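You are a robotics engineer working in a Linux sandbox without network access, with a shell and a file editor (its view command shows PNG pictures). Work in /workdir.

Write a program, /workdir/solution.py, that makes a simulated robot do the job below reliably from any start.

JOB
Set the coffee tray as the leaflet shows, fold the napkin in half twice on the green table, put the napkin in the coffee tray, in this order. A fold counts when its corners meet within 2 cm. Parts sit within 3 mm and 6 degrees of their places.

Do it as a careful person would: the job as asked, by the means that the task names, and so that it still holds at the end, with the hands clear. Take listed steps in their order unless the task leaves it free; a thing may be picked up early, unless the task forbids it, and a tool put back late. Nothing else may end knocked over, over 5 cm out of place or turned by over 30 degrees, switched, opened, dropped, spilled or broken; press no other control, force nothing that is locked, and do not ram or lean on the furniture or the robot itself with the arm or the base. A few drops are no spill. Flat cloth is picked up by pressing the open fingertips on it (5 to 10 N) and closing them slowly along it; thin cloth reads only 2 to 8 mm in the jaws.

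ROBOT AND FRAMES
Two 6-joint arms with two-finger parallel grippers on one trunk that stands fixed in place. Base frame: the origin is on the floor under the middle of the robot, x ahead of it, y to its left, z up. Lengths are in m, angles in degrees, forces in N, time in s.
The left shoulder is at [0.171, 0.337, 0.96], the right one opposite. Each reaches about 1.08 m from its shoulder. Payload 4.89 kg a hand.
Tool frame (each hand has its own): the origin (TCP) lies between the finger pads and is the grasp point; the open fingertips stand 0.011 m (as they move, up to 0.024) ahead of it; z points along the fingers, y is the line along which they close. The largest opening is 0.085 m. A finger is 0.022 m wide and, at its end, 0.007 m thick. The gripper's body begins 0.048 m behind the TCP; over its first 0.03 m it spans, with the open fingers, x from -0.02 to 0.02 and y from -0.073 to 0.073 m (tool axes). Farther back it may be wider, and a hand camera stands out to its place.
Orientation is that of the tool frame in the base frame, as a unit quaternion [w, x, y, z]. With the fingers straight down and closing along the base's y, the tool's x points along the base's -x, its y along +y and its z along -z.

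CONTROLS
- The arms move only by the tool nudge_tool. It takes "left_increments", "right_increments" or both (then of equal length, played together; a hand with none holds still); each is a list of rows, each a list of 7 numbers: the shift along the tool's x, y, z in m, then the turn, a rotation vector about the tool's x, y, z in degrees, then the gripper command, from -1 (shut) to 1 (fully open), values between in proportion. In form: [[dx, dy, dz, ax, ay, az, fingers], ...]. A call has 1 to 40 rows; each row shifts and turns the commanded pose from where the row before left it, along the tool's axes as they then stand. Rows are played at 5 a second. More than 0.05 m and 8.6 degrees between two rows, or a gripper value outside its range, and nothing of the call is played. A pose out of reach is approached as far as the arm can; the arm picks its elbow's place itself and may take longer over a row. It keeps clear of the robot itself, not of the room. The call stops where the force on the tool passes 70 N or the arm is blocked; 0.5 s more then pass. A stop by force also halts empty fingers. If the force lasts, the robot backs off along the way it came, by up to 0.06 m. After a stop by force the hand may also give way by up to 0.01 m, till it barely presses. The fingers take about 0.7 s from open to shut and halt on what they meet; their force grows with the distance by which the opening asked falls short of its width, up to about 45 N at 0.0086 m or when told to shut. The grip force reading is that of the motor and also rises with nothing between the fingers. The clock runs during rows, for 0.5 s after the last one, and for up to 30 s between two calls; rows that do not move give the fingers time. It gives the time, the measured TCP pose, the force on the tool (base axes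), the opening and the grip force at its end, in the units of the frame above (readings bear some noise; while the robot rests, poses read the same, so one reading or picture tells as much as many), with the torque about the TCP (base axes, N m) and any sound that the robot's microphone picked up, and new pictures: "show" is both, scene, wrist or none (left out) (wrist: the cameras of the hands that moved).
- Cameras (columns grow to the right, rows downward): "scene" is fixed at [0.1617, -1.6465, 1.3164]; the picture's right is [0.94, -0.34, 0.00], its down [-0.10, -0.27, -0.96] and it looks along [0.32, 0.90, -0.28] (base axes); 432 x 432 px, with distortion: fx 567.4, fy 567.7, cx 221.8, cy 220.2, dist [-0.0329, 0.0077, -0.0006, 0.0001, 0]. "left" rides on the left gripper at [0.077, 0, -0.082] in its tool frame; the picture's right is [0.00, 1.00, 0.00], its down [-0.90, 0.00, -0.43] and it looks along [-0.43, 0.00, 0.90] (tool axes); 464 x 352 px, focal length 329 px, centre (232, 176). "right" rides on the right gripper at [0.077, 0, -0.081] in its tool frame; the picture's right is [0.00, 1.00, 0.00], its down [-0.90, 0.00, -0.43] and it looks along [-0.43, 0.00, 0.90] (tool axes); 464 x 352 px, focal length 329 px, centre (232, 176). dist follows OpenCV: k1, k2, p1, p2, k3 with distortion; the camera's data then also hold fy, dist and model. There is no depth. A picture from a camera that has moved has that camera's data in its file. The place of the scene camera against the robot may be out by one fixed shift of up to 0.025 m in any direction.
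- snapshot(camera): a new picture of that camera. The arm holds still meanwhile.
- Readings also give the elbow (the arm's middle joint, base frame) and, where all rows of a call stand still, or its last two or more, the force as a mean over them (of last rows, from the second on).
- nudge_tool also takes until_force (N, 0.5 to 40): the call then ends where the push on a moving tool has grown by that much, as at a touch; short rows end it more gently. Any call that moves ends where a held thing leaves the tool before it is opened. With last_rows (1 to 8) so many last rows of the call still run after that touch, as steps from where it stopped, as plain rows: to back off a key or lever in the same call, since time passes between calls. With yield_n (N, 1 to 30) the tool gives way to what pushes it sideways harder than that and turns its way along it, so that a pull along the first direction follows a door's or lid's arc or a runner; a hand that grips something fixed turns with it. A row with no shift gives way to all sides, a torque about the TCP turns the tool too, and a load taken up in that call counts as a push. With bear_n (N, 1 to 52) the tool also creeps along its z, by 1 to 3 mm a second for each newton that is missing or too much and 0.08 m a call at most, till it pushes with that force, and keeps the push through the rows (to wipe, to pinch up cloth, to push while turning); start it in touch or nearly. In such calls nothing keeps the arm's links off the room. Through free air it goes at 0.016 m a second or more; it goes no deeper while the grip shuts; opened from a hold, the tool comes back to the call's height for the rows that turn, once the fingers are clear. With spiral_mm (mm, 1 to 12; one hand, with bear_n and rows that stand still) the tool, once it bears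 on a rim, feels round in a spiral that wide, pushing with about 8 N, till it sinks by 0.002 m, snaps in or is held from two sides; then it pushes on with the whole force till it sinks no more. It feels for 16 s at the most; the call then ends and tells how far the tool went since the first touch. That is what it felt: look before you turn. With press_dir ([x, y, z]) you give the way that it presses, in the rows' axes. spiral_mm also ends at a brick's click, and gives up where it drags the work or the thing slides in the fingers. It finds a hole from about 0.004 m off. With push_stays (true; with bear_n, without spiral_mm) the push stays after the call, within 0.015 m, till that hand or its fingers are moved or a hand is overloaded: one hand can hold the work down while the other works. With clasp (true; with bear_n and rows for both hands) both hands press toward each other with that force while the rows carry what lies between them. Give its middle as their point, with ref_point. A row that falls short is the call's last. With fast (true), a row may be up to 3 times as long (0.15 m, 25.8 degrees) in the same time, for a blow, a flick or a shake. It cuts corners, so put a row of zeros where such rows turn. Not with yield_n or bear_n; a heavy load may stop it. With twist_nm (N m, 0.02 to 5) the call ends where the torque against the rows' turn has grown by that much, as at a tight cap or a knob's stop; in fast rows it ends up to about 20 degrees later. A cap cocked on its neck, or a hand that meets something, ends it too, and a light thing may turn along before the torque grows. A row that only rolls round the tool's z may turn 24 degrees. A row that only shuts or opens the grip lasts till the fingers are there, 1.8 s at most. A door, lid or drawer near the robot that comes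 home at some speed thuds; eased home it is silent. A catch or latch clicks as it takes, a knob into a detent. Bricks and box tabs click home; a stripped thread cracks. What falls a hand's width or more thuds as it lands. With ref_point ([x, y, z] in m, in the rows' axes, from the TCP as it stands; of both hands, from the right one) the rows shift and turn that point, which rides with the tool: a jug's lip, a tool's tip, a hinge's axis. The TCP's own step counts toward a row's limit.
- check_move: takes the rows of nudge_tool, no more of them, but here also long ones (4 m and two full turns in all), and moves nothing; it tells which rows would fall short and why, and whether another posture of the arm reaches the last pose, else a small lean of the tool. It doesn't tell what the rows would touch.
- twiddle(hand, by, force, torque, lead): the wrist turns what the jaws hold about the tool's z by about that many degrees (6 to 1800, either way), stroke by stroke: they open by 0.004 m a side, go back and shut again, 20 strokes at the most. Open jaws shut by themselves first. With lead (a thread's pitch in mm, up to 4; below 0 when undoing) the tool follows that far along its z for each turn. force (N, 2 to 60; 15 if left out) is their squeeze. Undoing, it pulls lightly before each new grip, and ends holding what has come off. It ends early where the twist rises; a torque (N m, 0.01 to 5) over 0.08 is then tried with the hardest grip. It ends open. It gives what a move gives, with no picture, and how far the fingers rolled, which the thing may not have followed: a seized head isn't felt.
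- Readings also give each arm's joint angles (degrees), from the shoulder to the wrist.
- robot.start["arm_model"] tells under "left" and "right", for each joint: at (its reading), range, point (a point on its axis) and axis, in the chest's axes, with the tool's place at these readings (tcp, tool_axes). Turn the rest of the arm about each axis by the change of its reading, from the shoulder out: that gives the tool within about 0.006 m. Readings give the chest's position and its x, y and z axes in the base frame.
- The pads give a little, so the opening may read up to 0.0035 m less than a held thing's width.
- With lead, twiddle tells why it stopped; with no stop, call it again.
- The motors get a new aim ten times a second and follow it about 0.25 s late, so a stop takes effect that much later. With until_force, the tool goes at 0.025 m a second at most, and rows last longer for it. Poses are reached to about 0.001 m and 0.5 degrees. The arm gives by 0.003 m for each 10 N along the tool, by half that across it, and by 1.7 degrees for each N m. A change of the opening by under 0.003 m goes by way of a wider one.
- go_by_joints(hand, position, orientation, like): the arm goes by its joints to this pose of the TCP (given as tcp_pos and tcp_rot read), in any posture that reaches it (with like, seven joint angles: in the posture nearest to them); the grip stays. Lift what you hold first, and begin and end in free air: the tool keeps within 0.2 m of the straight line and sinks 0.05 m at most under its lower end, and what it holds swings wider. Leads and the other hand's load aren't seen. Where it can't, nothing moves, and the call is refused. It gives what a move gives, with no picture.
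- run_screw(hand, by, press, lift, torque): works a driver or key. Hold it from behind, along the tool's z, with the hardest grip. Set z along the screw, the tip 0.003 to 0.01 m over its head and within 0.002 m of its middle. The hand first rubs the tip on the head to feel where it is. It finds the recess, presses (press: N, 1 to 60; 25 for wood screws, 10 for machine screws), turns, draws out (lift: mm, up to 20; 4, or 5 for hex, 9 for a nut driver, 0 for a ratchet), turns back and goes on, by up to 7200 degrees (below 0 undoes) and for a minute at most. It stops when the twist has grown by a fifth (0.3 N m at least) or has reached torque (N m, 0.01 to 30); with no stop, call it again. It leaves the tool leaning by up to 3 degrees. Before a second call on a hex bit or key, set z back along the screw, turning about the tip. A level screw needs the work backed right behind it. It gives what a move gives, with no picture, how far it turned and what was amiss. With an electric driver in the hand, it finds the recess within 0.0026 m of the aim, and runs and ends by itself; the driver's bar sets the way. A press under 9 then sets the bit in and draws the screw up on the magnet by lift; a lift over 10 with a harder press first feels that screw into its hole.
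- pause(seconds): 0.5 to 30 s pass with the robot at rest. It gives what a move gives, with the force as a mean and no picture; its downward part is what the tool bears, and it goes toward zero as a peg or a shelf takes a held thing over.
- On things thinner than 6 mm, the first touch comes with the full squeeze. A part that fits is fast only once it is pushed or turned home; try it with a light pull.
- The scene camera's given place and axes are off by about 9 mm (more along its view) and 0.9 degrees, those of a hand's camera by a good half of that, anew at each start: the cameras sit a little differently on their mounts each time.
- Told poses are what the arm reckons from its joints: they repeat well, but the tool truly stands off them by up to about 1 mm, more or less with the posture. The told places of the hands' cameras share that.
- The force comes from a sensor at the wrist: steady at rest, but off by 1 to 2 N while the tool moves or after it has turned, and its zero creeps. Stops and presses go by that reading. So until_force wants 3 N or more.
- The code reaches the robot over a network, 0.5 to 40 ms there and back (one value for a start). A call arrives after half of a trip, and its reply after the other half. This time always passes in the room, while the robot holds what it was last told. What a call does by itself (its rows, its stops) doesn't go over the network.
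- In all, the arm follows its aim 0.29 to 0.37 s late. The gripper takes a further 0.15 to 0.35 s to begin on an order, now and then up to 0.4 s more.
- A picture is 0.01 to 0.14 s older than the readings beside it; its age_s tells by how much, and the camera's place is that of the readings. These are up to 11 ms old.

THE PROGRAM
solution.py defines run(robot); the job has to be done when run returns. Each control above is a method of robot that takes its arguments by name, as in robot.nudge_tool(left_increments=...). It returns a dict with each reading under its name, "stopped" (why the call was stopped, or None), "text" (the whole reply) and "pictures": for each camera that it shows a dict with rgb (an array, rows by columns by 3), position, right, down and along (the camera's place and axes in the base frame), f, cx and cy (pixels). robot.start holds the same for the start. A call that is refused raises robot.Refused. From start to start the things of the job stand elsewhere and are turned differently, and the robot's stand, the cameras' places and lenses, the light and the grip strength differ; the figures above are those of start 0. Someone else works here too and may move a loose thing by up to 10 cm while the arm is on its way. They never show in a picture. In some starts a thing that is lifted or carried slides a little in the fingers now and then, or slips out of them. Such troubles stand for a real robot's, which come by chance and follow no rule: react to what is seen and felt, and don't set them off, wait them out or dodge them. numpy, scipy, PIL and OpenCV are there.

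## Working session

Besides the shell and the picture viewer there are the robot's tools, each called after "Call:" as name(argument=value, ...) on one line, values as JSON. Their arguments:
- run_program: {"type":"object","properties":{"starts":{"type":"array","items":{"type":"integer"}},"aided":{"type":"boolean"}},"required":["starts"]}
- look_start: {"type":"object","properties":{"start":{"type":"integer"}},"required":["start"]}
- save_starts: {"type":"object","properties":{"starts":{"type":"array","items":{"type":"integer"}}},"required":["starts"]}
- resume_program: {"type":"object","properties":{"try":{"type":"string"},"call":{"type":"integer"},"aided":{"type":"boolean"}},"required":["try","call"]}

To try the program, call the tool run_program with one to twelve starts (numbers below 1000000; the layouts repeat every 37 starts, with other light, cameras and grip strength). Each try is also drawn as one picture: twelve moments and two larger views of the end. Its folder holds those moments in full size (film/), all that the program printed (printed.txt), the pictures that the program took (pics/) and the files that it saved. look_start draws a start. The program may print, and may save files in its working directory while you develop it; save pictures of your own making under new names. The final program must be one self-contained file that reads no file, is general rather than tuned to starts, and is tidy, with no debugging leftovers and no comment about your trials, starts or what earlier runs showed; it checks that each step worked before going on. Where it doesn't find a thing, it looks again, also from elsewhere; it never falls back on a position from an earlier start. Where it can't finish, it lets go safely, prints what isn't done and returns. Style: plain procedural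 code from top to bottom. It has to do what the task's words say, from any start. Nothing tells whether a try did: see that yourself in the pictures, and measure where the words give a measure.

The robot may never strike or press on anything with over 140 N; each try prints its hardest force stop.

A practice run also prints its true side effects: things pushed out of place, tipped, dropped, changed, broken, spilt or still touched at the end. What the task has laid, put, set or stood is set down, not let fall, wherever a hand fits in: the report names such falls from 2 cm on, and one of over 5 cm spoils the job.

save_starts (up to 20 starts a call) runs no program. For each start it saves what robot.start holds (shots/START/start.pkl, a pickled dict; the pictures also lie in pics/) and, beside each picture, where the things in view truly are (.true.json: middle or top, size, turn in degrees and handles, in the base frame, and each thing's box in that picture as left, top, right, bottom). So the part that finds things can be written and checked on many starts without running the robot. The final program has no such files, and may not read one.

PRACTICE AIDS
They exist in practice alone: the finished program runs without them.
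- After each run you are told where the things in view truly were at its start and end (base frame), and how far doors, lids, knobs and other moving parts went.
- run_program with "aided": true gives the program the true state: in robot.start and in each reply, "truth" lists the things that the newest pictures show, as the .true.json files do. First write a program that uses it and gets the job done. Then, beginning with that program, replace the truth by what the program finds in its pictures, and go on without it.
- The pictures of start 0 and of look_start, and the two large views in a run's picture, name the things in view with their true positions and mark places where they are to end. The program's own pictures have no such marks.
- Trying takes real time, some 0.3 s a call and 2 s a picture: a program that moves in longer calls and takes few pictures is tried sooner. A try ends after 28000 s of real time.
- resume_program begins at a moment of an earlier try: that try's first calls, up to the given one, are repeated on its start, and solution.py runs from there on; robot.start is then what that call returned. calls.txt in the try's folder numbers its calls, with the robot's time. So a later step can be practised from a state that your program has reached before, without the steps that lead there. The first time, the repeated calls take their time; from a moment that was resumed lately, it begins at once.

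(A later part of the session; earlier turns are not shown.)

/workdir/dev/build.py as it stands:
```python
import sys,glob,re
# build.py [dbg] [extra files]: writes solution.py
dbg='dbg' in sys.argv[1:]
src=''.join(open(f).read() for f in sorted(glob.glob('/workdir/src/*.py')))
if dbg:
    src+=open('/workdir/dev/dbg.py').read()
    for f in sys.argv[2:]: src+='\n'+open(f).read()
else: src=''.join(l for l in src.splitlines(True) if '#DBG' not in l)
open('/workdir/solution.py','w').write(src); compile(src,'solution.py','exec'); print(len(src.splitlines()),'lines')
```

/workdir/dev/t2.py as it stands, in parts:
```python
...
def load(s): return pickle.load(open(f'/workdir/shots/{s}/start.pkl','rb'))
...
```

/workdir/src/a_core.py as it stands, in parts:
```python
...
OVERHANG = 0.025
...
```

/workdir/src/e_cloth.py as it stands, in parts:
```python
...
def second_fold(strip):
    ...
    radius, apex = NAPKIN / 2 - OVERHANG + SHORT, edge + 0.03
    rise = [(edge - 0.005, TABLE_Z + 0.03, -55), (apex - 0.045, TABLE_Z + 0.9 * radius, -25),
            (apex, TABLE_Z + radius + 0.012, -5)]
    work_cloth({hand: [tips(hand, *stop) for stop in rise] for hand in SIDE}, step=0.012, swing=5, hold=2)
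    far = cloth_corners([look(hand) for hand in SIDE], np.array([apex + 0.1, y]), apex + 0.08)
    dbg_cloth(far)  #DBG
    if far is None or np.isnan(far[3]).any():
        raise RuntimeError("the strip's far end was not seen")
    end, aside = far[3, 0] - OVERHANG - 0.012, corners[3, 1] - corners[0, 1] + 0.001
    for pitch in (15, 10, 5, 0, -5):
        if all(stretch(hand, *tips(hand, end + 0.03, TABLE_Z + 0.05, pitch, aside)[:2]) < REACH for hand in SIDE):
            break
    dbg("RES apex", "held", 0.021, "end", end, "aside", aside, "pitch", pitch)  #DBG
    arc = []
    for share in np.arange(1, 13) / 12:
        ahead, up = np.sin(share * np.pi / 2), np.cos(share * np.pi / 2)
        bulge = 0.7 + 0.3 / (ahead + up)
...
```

Call:
run_program(starts=[13,8,2,17,35], aided=true)

```text
start 13: the program ran to its end; ended at 221 s after 110 calls; force stops 0; side effects: none; picture: runs/038_start13/film.png
truly, at the start (base frame, m): coffee beaker middle [0.805, 0.554, 0.768], turned 17.0 degrees; coffee beaker middle [0.903, 0.3, 0.768], turned 43.0 degrees; coffee beaker middle [0.845, 0.413, 0.768], turned -146.0 degrees; sugar pot middle [0.923, 0.576, 0.763], turned -163.0 degrees; sugar pot lid middle [0.763, 0.245, 0.755], turned 52.0 degrees; milk carafe middle [0.99, 0.397, 0.783], turned -138.0 degrees; napkin middle [0.919, 0.057, 0.74], its own corners [[0.767, 0.219, 0.741], [0.758, -0.083, 0.741], [1.061, -0.098, 0.741], [1.071, 0.204, 0.741]], 100% lying open; green table top [1.035, 0.03, 0.74], turned -90.0 degrees; coffee tray top [0.891, -0.311, 0.746], turned -90.0 degrees; coffee tray middle [0.86, -0.28, 0.749], turned -90.0 degrees
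truly, at the end (base frame, m): coffee beaker middle [0.805, 0.554, 0.768], turned 17.0 degrees; coffee beaker middle [0.903, 0.3, 0.768], turned 43.0 degrees; coffee beaker middle [0.845, 0.413, 0.768], turned -146.0 degrees; sugar pot middle [0.923, 0.576, 0.763], turned -163.0 degrees; sugar pot lid middle [0.763, 0.245, 0.755], turned 52.0 degrees; milk carafe middle [0.99, 0.397, 0.783], turned -138.0 degrees; napkin middle [0.888, -0.312, 0.753], its own corners [[0.822, -0.379, 0.749], [0.824, -0.38, 0.747], [0.818, -0.381, 0.747], [0.822, -0.377, 0.749]], 25% lying open; green table top [1.035, 0.03, 0.74], turned -90.0 degrees; coffee tray top [0.891, -0.311, 0.746], turned -90.0 degrees; coffee tray middle [0.86, -0.28, 0.749], turned -90.0 degrees

start 8: the program ran to its end; ended at 220 s after 112 calls; force stops 0; side effects: none; picture: runs/038_start8/film.png
truly, at the start (base frame, m): coffee beaker middle [0.812, 0.334, 0.768], turned -34.0 degrees; coffee beaker middle [0.683, 0.328, 0.768], turned -173.0 degrees; coffee beaker middle [0.693, 0.544, 0.768], turned -128.0 degrees; sugar pot middle [0.693, 0.249, 0.763], turned -133.0 degrees; sugar pot lid middle [0.818, 0.474, 0.755], turned -40.0 degrees; milk carafe middle [0.743, 0.424, 0.783], turned -176.0 degrees; napkin middle [0.827, 0.038, 0.74], its own corners [[0.671, 0.195, 0.741], [0.67, -0.107, 0.741], [0.974, -0.113, 0.741], [0.974, 0.189, 0.741]], 100% lying open; green table top [0.985, 0.03, 0.74], turned -90.0 degrees; coffee tray top [0.841, -0.311, 0.746], turned -90.0 degrees; coffee tray middle [0.81, -0.28, 0.749], turned -90.0 degrees
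truly, at the end (base frame, m): napkin middle [0.833, -0.311, 0.755], its own corners [[0.769, -0.381, 0.749], [0.772, -0.383, 0.747], [0.768, -0.384, 0.747], [0.771, -0.378, 0.749]], 25% lying open; green table top [0.985, 0.03, 0.74], turned -90.0 degrees; coffee tray top [0.841, -0.311, 0.746], turned -90.0 degrees; coffee tray middle [0.81, -0.28, 0.749], turned -90.0 degrees

start 2: the program ran to its end; ended at 221 s after 103 calls; force stops 0; side effects: none; picture: runs/038_start2/film.png
truly, at the start (base frame, m): coffee beaker middle [0.773, 0.38, 0.768], turned 50.0 degrees; coffee beaker middle [0.731, 0.297, 0.768], turned 147.0 degrees; coffee beaker middle [0.885, 0.443, 0.768], turned -74.0 degrees; sugar pot middle [0.983, 0.382, 0.763], turned -176.0 degrees; sugar pot lid middle [0.85, 0.247, 0.755], turned 75.0 degrees; milk carafe middle [0.776, 0.462, 0.783], turned -116.0 degrees; napkin middle [0.806, 0.041, 0.74], its own corners [[0.644, 0.192, 0.741], [0.655, -0.11, 0.741], [0.958, -0.105, 0.741], [0.947, 0.198, 0.741]], 100% lying open; green table top [0.985, 0.03, 0.74], turned -90.0 degrees; coffee tray top [0.841, -0.311, 0.746], turned -90.0 degrees; coffee tray middle [0.81, -0.28, 0.749], turned -90.0 degrees
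truly, at the end (base frame, m): coffee beaker middle [0.773, 0.38, 0.768], turned 50.0 degrees; coffee beaker middle [0.731, 0.297, 0.768], turned 147.0 degrees; coffee beaker middle [0.885, 0.443, 0.768], turned -74.0 degrees; sugar pot middle [0.983, 0.382, 0.763], turned -176.0 degrees; sugar pot lid middle [0.85, 0.247, 0.755], turned 75.0 degrees; milk carafe middle [0.776, 0.462, 0.783], turned -116.0 degrees; napkin middle [0.837, -0.321, 0.75], its own corners [[0.765, -0.392, 0.749], [0.769, -0.389, 0.747], [0.763, -0.389, 0.747], [0.764, -0.388, 0.748]], 27% lying open; green table top [0.985, 0.03, 0.74], turned -90.0 degrees; coffee tray top [0.841, -0.311, 0.746], turned -90.0 degrees; coffee tray middle [0.81, -0.28, 0.749], turned -90.0 degrees

start 17: the program ran to its end; ended at 217 s after 103 calls; force stops 0; side effects: none; picture: runs/038_start17/film.png
truly, at the start (base frame, m): coffee beaker middle [0.673, 0.361, 0.768], turned 173.0 degrees; coffee beaker middle [0.914, 0.311, 0.768], turned -24.0 degrees; coffee beaker middle [0.779, 0.413, 0.768], turned 6.0 degrees; sugar pot middle [0.791, 0.557, 0.763], turned -179.0 degrees; sugar pot lid middle [0.697, 0.588, 0.755], turned -37.0 degrees; milk carafe middle [0.781, 0.331, 0.783], turned 75.0 degrees; napkin middle [0.787, 0.087, 0.74], its own corners [[0.627, 0.241, 0.741], [0.633, -0.061, 0.741], [0.937, -0.061, 0.741], [0.931, 0.241, 0.741]], 100% lying open; green table top [0.935, 0.08, 0.74], turned -90.0 degrees; coffee tray top [0.791, -0.261, 0.746], turned -90.0 degrees; coffee tray middle [0.76, -0.23, 0.749], turned -90.0 degrees
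truly, at the end (base frame, m): coffee beaker middle [0.673, 0.361, 0.768], turned 173.0 degrees; coffee beaker middle [0.914, 0.311, 0.768], turned -24.0 degrees; coffee beaker middle [0.779, 0.413, 0.768], turned 6.0 degrees; sugar pot middle [0.791, 0.557, 0.763], turned -179.0 degrees; sugar pot lid middle [0.697, 0.588, 0.755], turned -37.0 degrees; milk carafe middle [0.781, 0.331, 0.783], turned 75.0 degrees; napkin middle [0.785, -0.27, 0.75], its own corners [[0.717, -0.342, 0.749], [0.718, -0.342, 0.747], [0.713, -0.342, 0.747], [0.717, -0.34, 0.748]], 27% lying open; green table top [0.935, 0.08, 0.74], turned -90.0 degrees; coffee tray top [0.791, -0.261, 0.746], turned -90.0 degrees; coffee tray middle [0.76, -0.23, 0.749], turned -90.0 degrees

start 35: the program ran to its end; ended at 213 s after 103 calls; force stops 0; side effects: none; picture: runs/038_start35/film.png
truly, at the start (base frame, m): coffee beaker middle [0.846, 0.482, 0.768], turned 68.0 degrees; coffee beaker middle [0.655, 0.262, 0.768], turned 122.0 degrees; coffee beaker middle [0.671, 0.372, 0.768], turned -148.0 degrees; sugar pot middle [0.79, 0.296, 0.763], turned 24.0 degrees; sugar pot lid middle [0.885, 0.241, 0.755], turned 13.0 degrees; milk carafe middle [0.659, 0.518, 0.783], turned 39.0 degrees; napkin middle [0.83, 0.024, 0.74], its own corners [[0.653, 0.158, 0.741], [0.696, -0.141, 0.741], [0.997, -0.105, 0.741], [0.955, 0.194, 0.741]], 100% lying open; green table top [0.935, -0.02, 0.74], turned -90.0 degrees; coffee tray top [0.791, -0.361, 0.746], turned -90.0 degrees; coffee tray middle [0.76, -0.33, 0.749], turned -90.0 degrees
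truly, at the end (base frame, m): coffee beaker middle [0.846, 0.482, 0.768], turned 68.0 degrees; coffee beaker middle [0.655, 0.262, 0.768], turned 122.0 degrees; coffee beaker middle [0.671, 0.372, 0.768], turned -148.0 degrees; sugar pot middle [0.79, 0.296, 0.763], turned 24.0 degrees; sugar pot lid middle [0.885, 0.241, 0.755], turned 13.0 degrees; milk carafe middle [0.659, 0.518, 0.783], turned 39.0 degrees; napkin middle [0.784, -0.362, 0.75], its own corners [[0.723, -0.44, 0.749], [0.718, -0.437, 0.747], [0.716, -0.437, 0.747], [0.725, -0.434, 0.749]], 27% lying open; coffee tray top [0.791, -0.361, 0.746], turned -90.0 degrees; coffee tray middle [0.76, -0.33, 0.749], turned -90.0 degrees
```

```bash
cd /workdir && python dev/t35.py | tail -5; grep -H "RES ERR" runs/038*/log.txt; for s in 13 8 2 17 35; do grep -E "RES (at edge|in tray|clamp)" runs/038_start$s/log.txt | cut -c1-130; echo; done; python dev/build.py
```

```text
038_start13 pitch 0 held 21 aside +2 d [-3.   0.5] spread 6 | near err y 5 far0 err [2 4] far1 err [ 1 -1] moved [ 5. -1.] held y shift -2.0 6
038_start17 pitch 15 held 21 aside +3 d [-2.5  2.5] spread 6 | near err y 2 far0 err [0 0] far1 err [ 1 -1] moved [ 2. -1.] held y shift -1.5 5
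038_start2/ pitch 10 held 21 aside +8 d [0. 3.] spread 6 | near err y 2 far0 err [2 0] far1 err [2 1] moved [2.5 0. ] held y shift -1.5 6
038_start35 pitch 15 held 21 aside +8 d [-8.  4.] spread 12 | near err y -4 far0 err [0 1] far1 err [0 1] moved [ 4.5 -4.5] held y shift -1.5 10
038_start8/ pitch 10 held 21 aside +5 d [-3.  3.] spread 7 | near err y 3 far0 err [2 2] far1 err [ 2 -1] moved [ 4.  -1.5] held y shift -1.0 7
RES at edge [2.8, -1.2, 0.0] -0.5
RES clamp [0.0023, 0.0023] [[2.9, 2.6, -0.2], [0.3, -0.4, 3.2]]
RES at edge [4.5, -2.7, 0.0] -2.2
RES clamp [0.0034] [[0.5, 2.4, 4.4]]
RES in tray #110 [[-69, -71, 3], [-67, -72, 1], [-73, -73, 1], [-69, -69, 3]] 6 0.774 

RES at edge [2.6, 0.3, 0.0] -0.0
RES clamp [0.0025, 0.0025] [[-7.9, 5.1, 6.3], [3.7, 3.3, 6.1]]
RES at edge [6.4, -1.9, 0.0] 1.0
RES at edge [2.9, -1.1, 0.0] 0.5
RES clamp [0.0036] [[1.9, -3.9, 1.3]]
RES in tray #112 [[-72, -71, 3], [-69, -73, 1], [-73, -74, 1], [-70, -68, 3]] 7 0.773 

RES at edge [1.0, -4.1, 0.0] 0.7
RES clamp [0.0026, 0.0026] [[-0.3, 2.3, -2.9], [-1.2, 0.1, 8.7]]
RES at edge [2.7, -5.9, 0.0] 1.1
RES clamp [0.0032] [[4.2, 3.7, 4.3]]
RES in tray #103 [[-77, -79, 3], [-73, -76, 1], [-79, -76, 1], [-78, -75, 2]] 6 0.768 

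RES at edge [-2.0, 0.5, 0.0] -0.4
RES clamp [0.002, 0.002] [[2.1, 0.3, 3.5], [-1.6, -1.2, 2.8]]
RES at edge [4.7, -0.2, 0.0] 1.4
RES clamp [0.0032] [[2.5, 0.4, 4.0]]
RES in tray #103 [[-74, -79, 3], [-73, -79, 1], [-78, -79, 1], [-74, -77, 2]] 5 0.769 

RES at edge [-1.4, -1.5, 0.0] 0.3
RES clamp [0.0022, 0.0033] [[-0.1, -0.5, 3.5], [0.2, -2.1, 4.1]]
RES at edge [4.1, -0.1, 0.0] 0.8
RES clamp [0.0033] [[0.8, 5.7, 2.6]]
RES in tray #103 [[-67, -79, 3], [-72, -76, 1], [-74, -76, 1], [-65, -73, 3]] 10 0.767 

1456 lines
```

View /workdir/runs/037_start105/film.png

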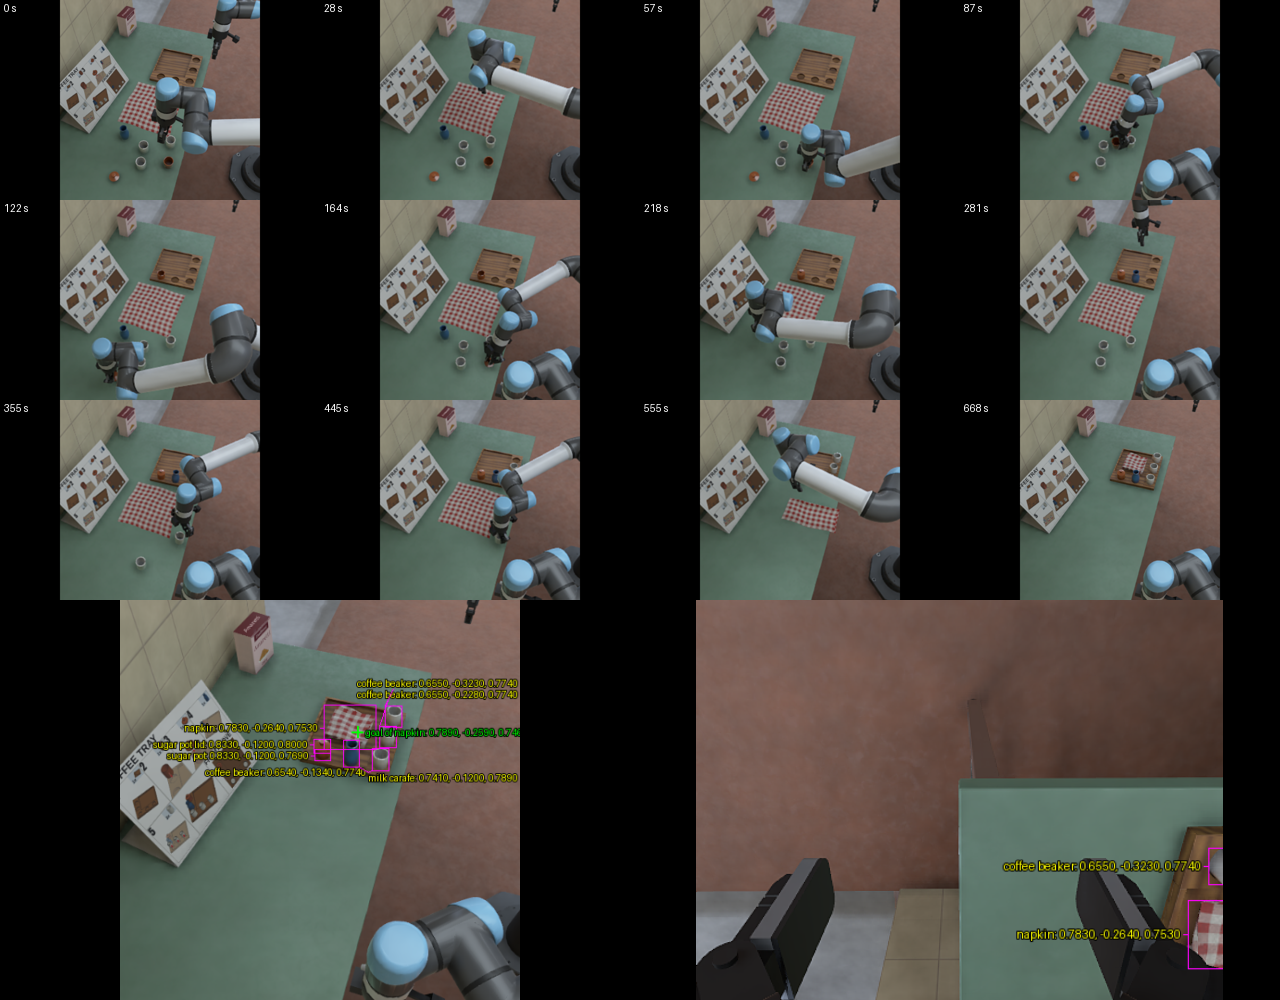

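```bash
cd /workdir && python - <<'E'
def sub(f,a,b):
    s=open('src/'+f).read(); assert s.count(a)==1,(f,a,s.count(a)); open('src/'+f,'w').write(s.replace(a,b))
sub('e_cloth.py','far[3, 0] - OVERHANG - 0.012, corners[3, 1] - corners[0, 1] + 0.001','far[3, 0] - OVERHANG - 0.01, corners[3, 1] - corners[0, 1]')
E
python dev/build.py; ls runs | head -8; ls runs/001_start0/pics runs/002*/pics 2>/dev/null | head -40; ls pics | head
```

```text
1456 lines
002_start1
004_start0
005_start6
006_start11
006_start6
007_start12
007_start15
007_start27
runs/002_start1/pics:
000_left.json
000_left.png
000_right.json
000_right.png
000_scene.json
000_scene.png
```

```bash
cd /workdir && python - <<'E'
import cv2,numpy as np,glob
ims=[]
for s in (101,102,103,104,105,106):
    fs=sorted(glob.glob(f'runs/037_start{s}/pics/*_left.png'))
    # picture with most leaflet: largest bright low-saturation area in top half
    best=None
    for f in glob.glob(f'runs/037_start{s}/pics/*.png'):
        if 'scene' in f or int(f.split('/')[-1][:3])>50: continue
        im=cv2.imread(f); h=cv2.cvtColor(im,cv2.COLOR_BGR2HSV)
        sc=((h[:150,:,1]<45)&(h[:150,:,2]>130)).mean()
        if best is None or sc>best[0]: best=(sc,f,im)
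    print(best[:2]); ims.append(best[2])
cv2.imwrite('dev/m.png',np.vstack([np.hstack(ims[:3]),np.hstack(ims[3:])]))
ims=[cv2.imread(f'shots/{s}/pics/'+[x.split('/')[-1] for x in glob.glob(f'shots/{s}/pics/*scene.png')][0]) for s in (13,)]
print(glob.glob('runs/00[4-7]*/pics/*')[:30])
E
```

```text
(np.float64(0.6774568965517241), 'runs/037_start101/pics/040_left.png')
(np.float64(0.4106896551724138), 'runs/037_start102/pics/013_right.png')
(np.float64(0.2165948275862069), 'runs/037_start103/pics/017_right.png')
(np.float64(0.39439655172413796), 'runs/037_start104/pics/012_right.png')
(np.float64(0.45512931034482756), 'runs/037_start105/pics/017_right.png')
(np.float64(0.34043103448275863), 'runs/037_start106/pics/031_left.png')
['runs/007_start27/pics/009_scene.png', 'runs/007_start27/pics/000_scene.png', 'runs/007_start27/pics/000_left.json', 'runs/007_start27/pics/000_left.png', 'runs/007_start27/pics/009_scene.json', 'runs/007_start27/pics/008_left.png', 'runs/007_start27/pics/000_scene.json', 'runs/007_start27/pics/011_left.png', 'runs/007_start27/pics/008_left.json', 'runs/007_start27/pics/000_right.png', 'runs/007_start27/pics/011_left.json', 'runs/007_start27/pics/000_right.json', 'runs/006_start11/pics/034_right.png', 'runs/006_start11/pics/032_right.png', 'runs/006_start11/pics/000_scene.png', 'runs/006_start11/pics/000_left.json', 'runs/006_start11/pics/000_left.png', 'runs/006_start11/pics/021_left.json', 'runs/006_start11/pics/000_scene.json', 'runs/006_start11/pics/034_right.json', 'runs/006_start11/pics/000_right.png', 'runs/006_start11/pics/006_right.json', 'runs/006_start11/pics/019_left.json', 'runs/006_start11/pics/032_right.json', 'runs/006_start11/pics/019_left.png', 'runs/006_start11/pics/006_right.png', 'runs/006_start11/pics/008_right.json', 'runs/006_start11/pics/021_left.png',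 'runs/006_start11/pics/000_right.json', 'runs/006_start11/pics/008_right.png']
```

View /workdir/dev/m.png

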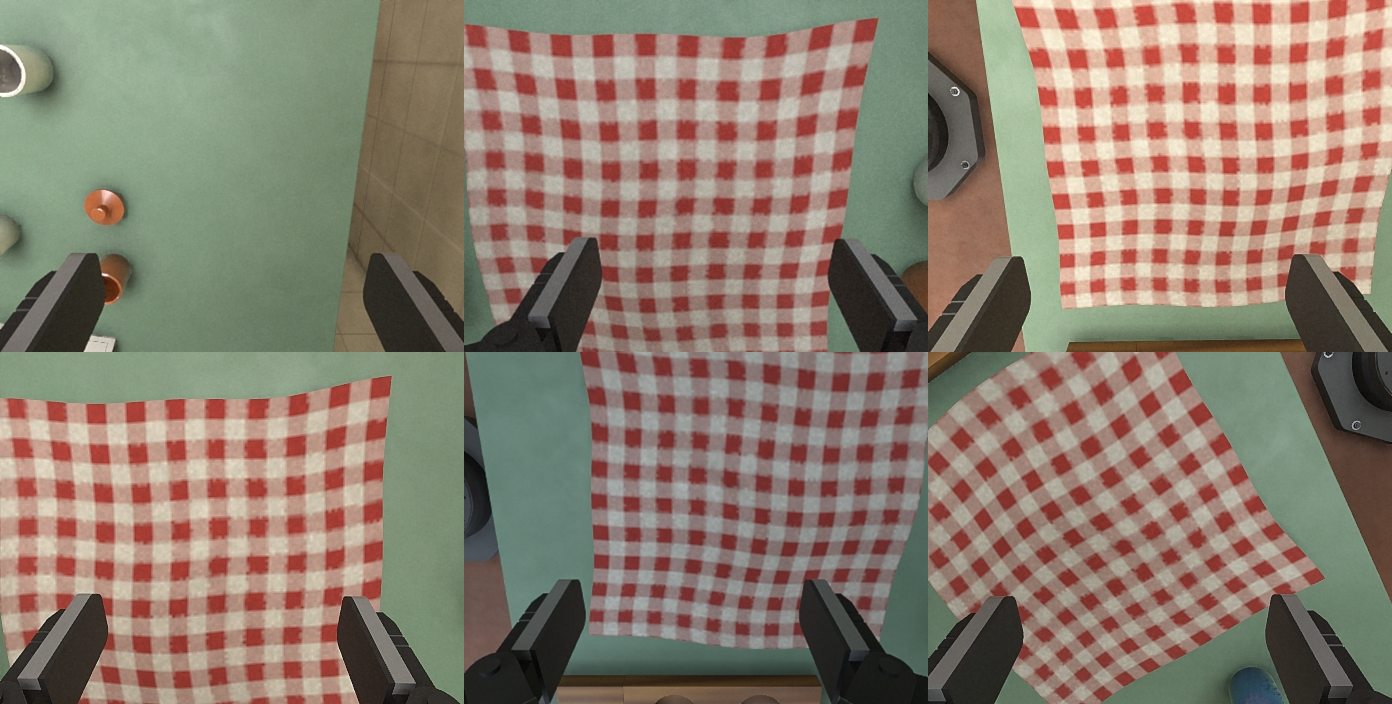

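```bash
cd /workdir && python - <<'E'
import cv2,numpy as np,glob,json
c=[]
for f in glob.glob('runs/00*/pics/*.json')+glob.glob('runs/01[0-2]*/pics/*.json'):
    if 'scene' in f or 'true' in f: continue
    d=json.load(open(f))
    if 'along' not in d: continue
    c.append((d['along'][0],f,d['position']))
c.sort(reverse=True)
for x in c[:8]: print(x)
fs=[x[1].replace('.json','.png') for x in c[:4]]
ims=[cv2.resize(cv2.imread(f),None,fx=1.5,fy=1.5,interpolation=cv2.INTER_CUBIC) for f in fs]
cv2.imwrite('dev/m.png',np.vstack([np.hstack(ims[:2]),np.hstack(ims[2:])]))
E
```

```text
(0.9854, 'runs/007_start12/pics/018_left.json', [0.4934, 0.0288, 0.7683])
(0.9853, 'runs/007_start12/pics/014_left.json', [0.4934, 0.0287, 0.7683])
(0.9852, 'runs/007_start12/pics/016_right.json', [0.5043, -0.154, 0.7679])
(0.9032, 'runs/012_start4/pics/037_right.json', [0.4182, 0.08, 0.7493])
(0.9031, 'runs/012_start9/pics/042_right.json', [0.4751, 0.0299, 0.7463])
(0.9012, 'runs/012_start4/pics/041_right.json', [0.4753, 0.0807, 0.7462])
(0.8996, 'runs/012_start9/pics/038_right.json', [0.4188, 0.0307, 0.7503])
(0.885, 'runs/007_start12/pics/011_left.json', [0.5722, 0.0303, 0.9004])
```

View /workdir/dev/m.png

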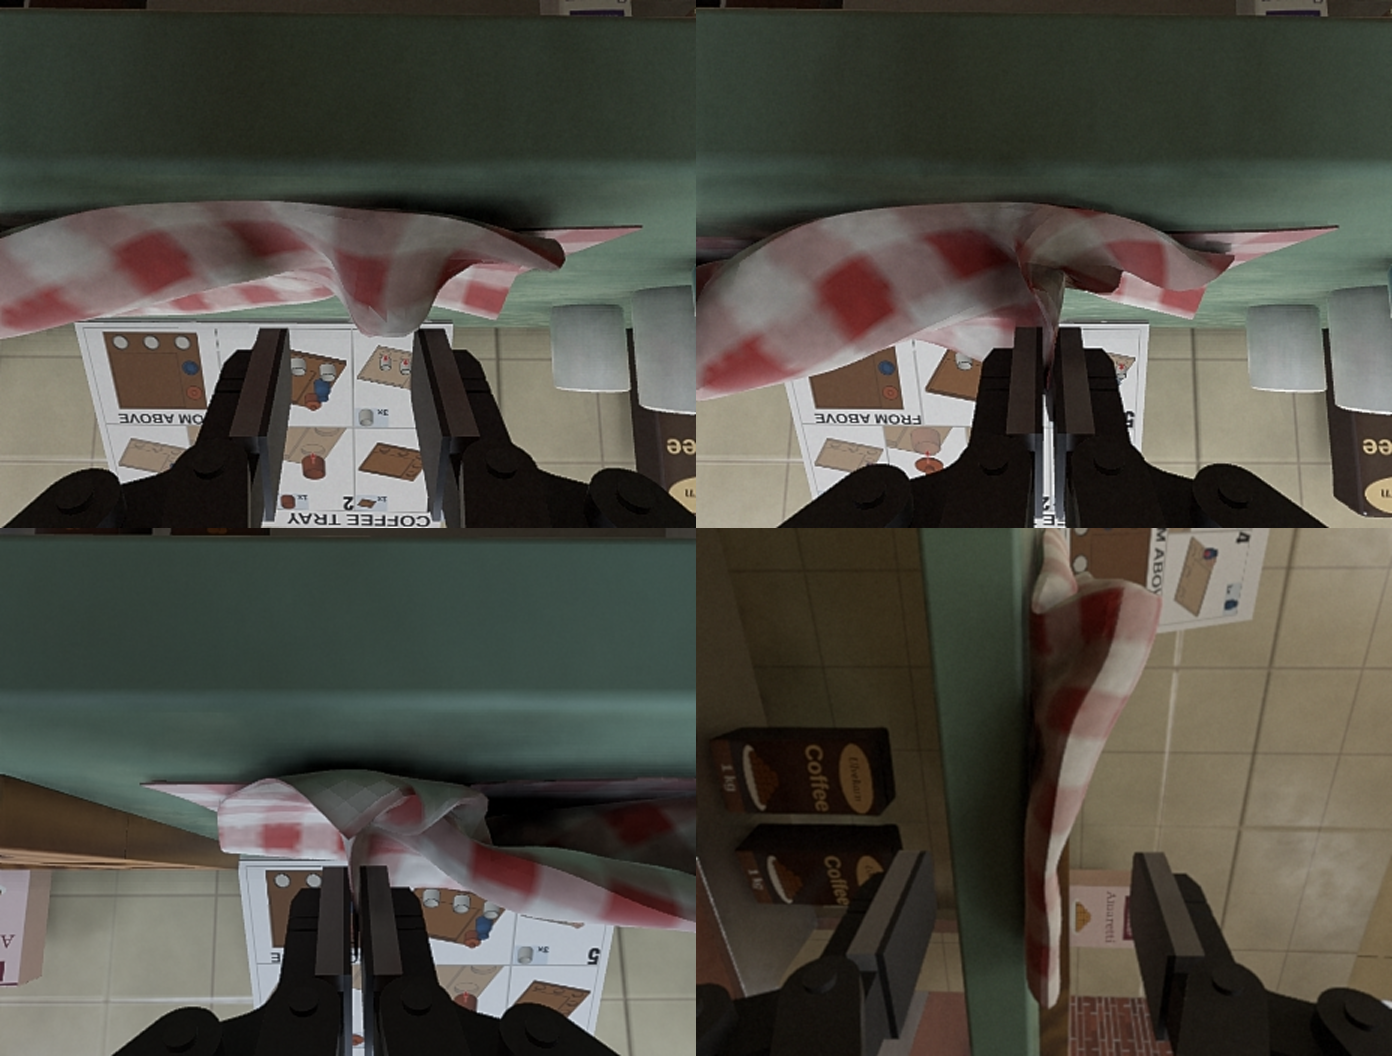

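```bash
cd /workdir && cat > dev/t39.py <<'E'
import cv2,numpy as np,glob,json,pickle
ims=[]
for s in range(37):
    st=pickle.load(open(f'shots/{s}/start.pkl','rb')); p=st['pictures']['scene']
    T=[t for j in glob.glob(f'shots/{s}/**/*.true.json',recursive=True) for t in (lambda d:d if isinstance(d,list) else d.get('things',[]))(json.load(open(j)))]
    tr=[t for t in T if t['name']=='coffee tray' and 'centre' in t][0]['centre']
    # plane of the leaflet, roughly
    u,v=np.meshgrid(np.linspace(.3,-.3,230),np.linspace(.36,-.04,155))
    P=np.dstack([tr[0]+.30+v*.45,tr[1]+.33+u,.74+v*.9])
    L=(P-np.array(p['position']))@np.column_stack([p['right'],p['down'],p['along']])
    px=(L[...,:2]/L[...,2:]*p['f']+[p['cx'],p['cy']]).astype(np.float32)
    im=cv2.remap(p['rgb'][...,::-1].copy(),px[...,0],px[...,1],cv2.INTER_CUBIC)
    cv2.putText(im,str(s),(2,14),0,.5,(0,255,255),2); ims.append(im)
while len(ims)%6: ims.append(ims[0]*0)
cv2.imwrite('dev/m.png',np.vstack([np.hstack(ims[i:i+6]) for i in range(0,len(ims),6)]))
E
python dev/t39.py
```

```text
(no output)
```

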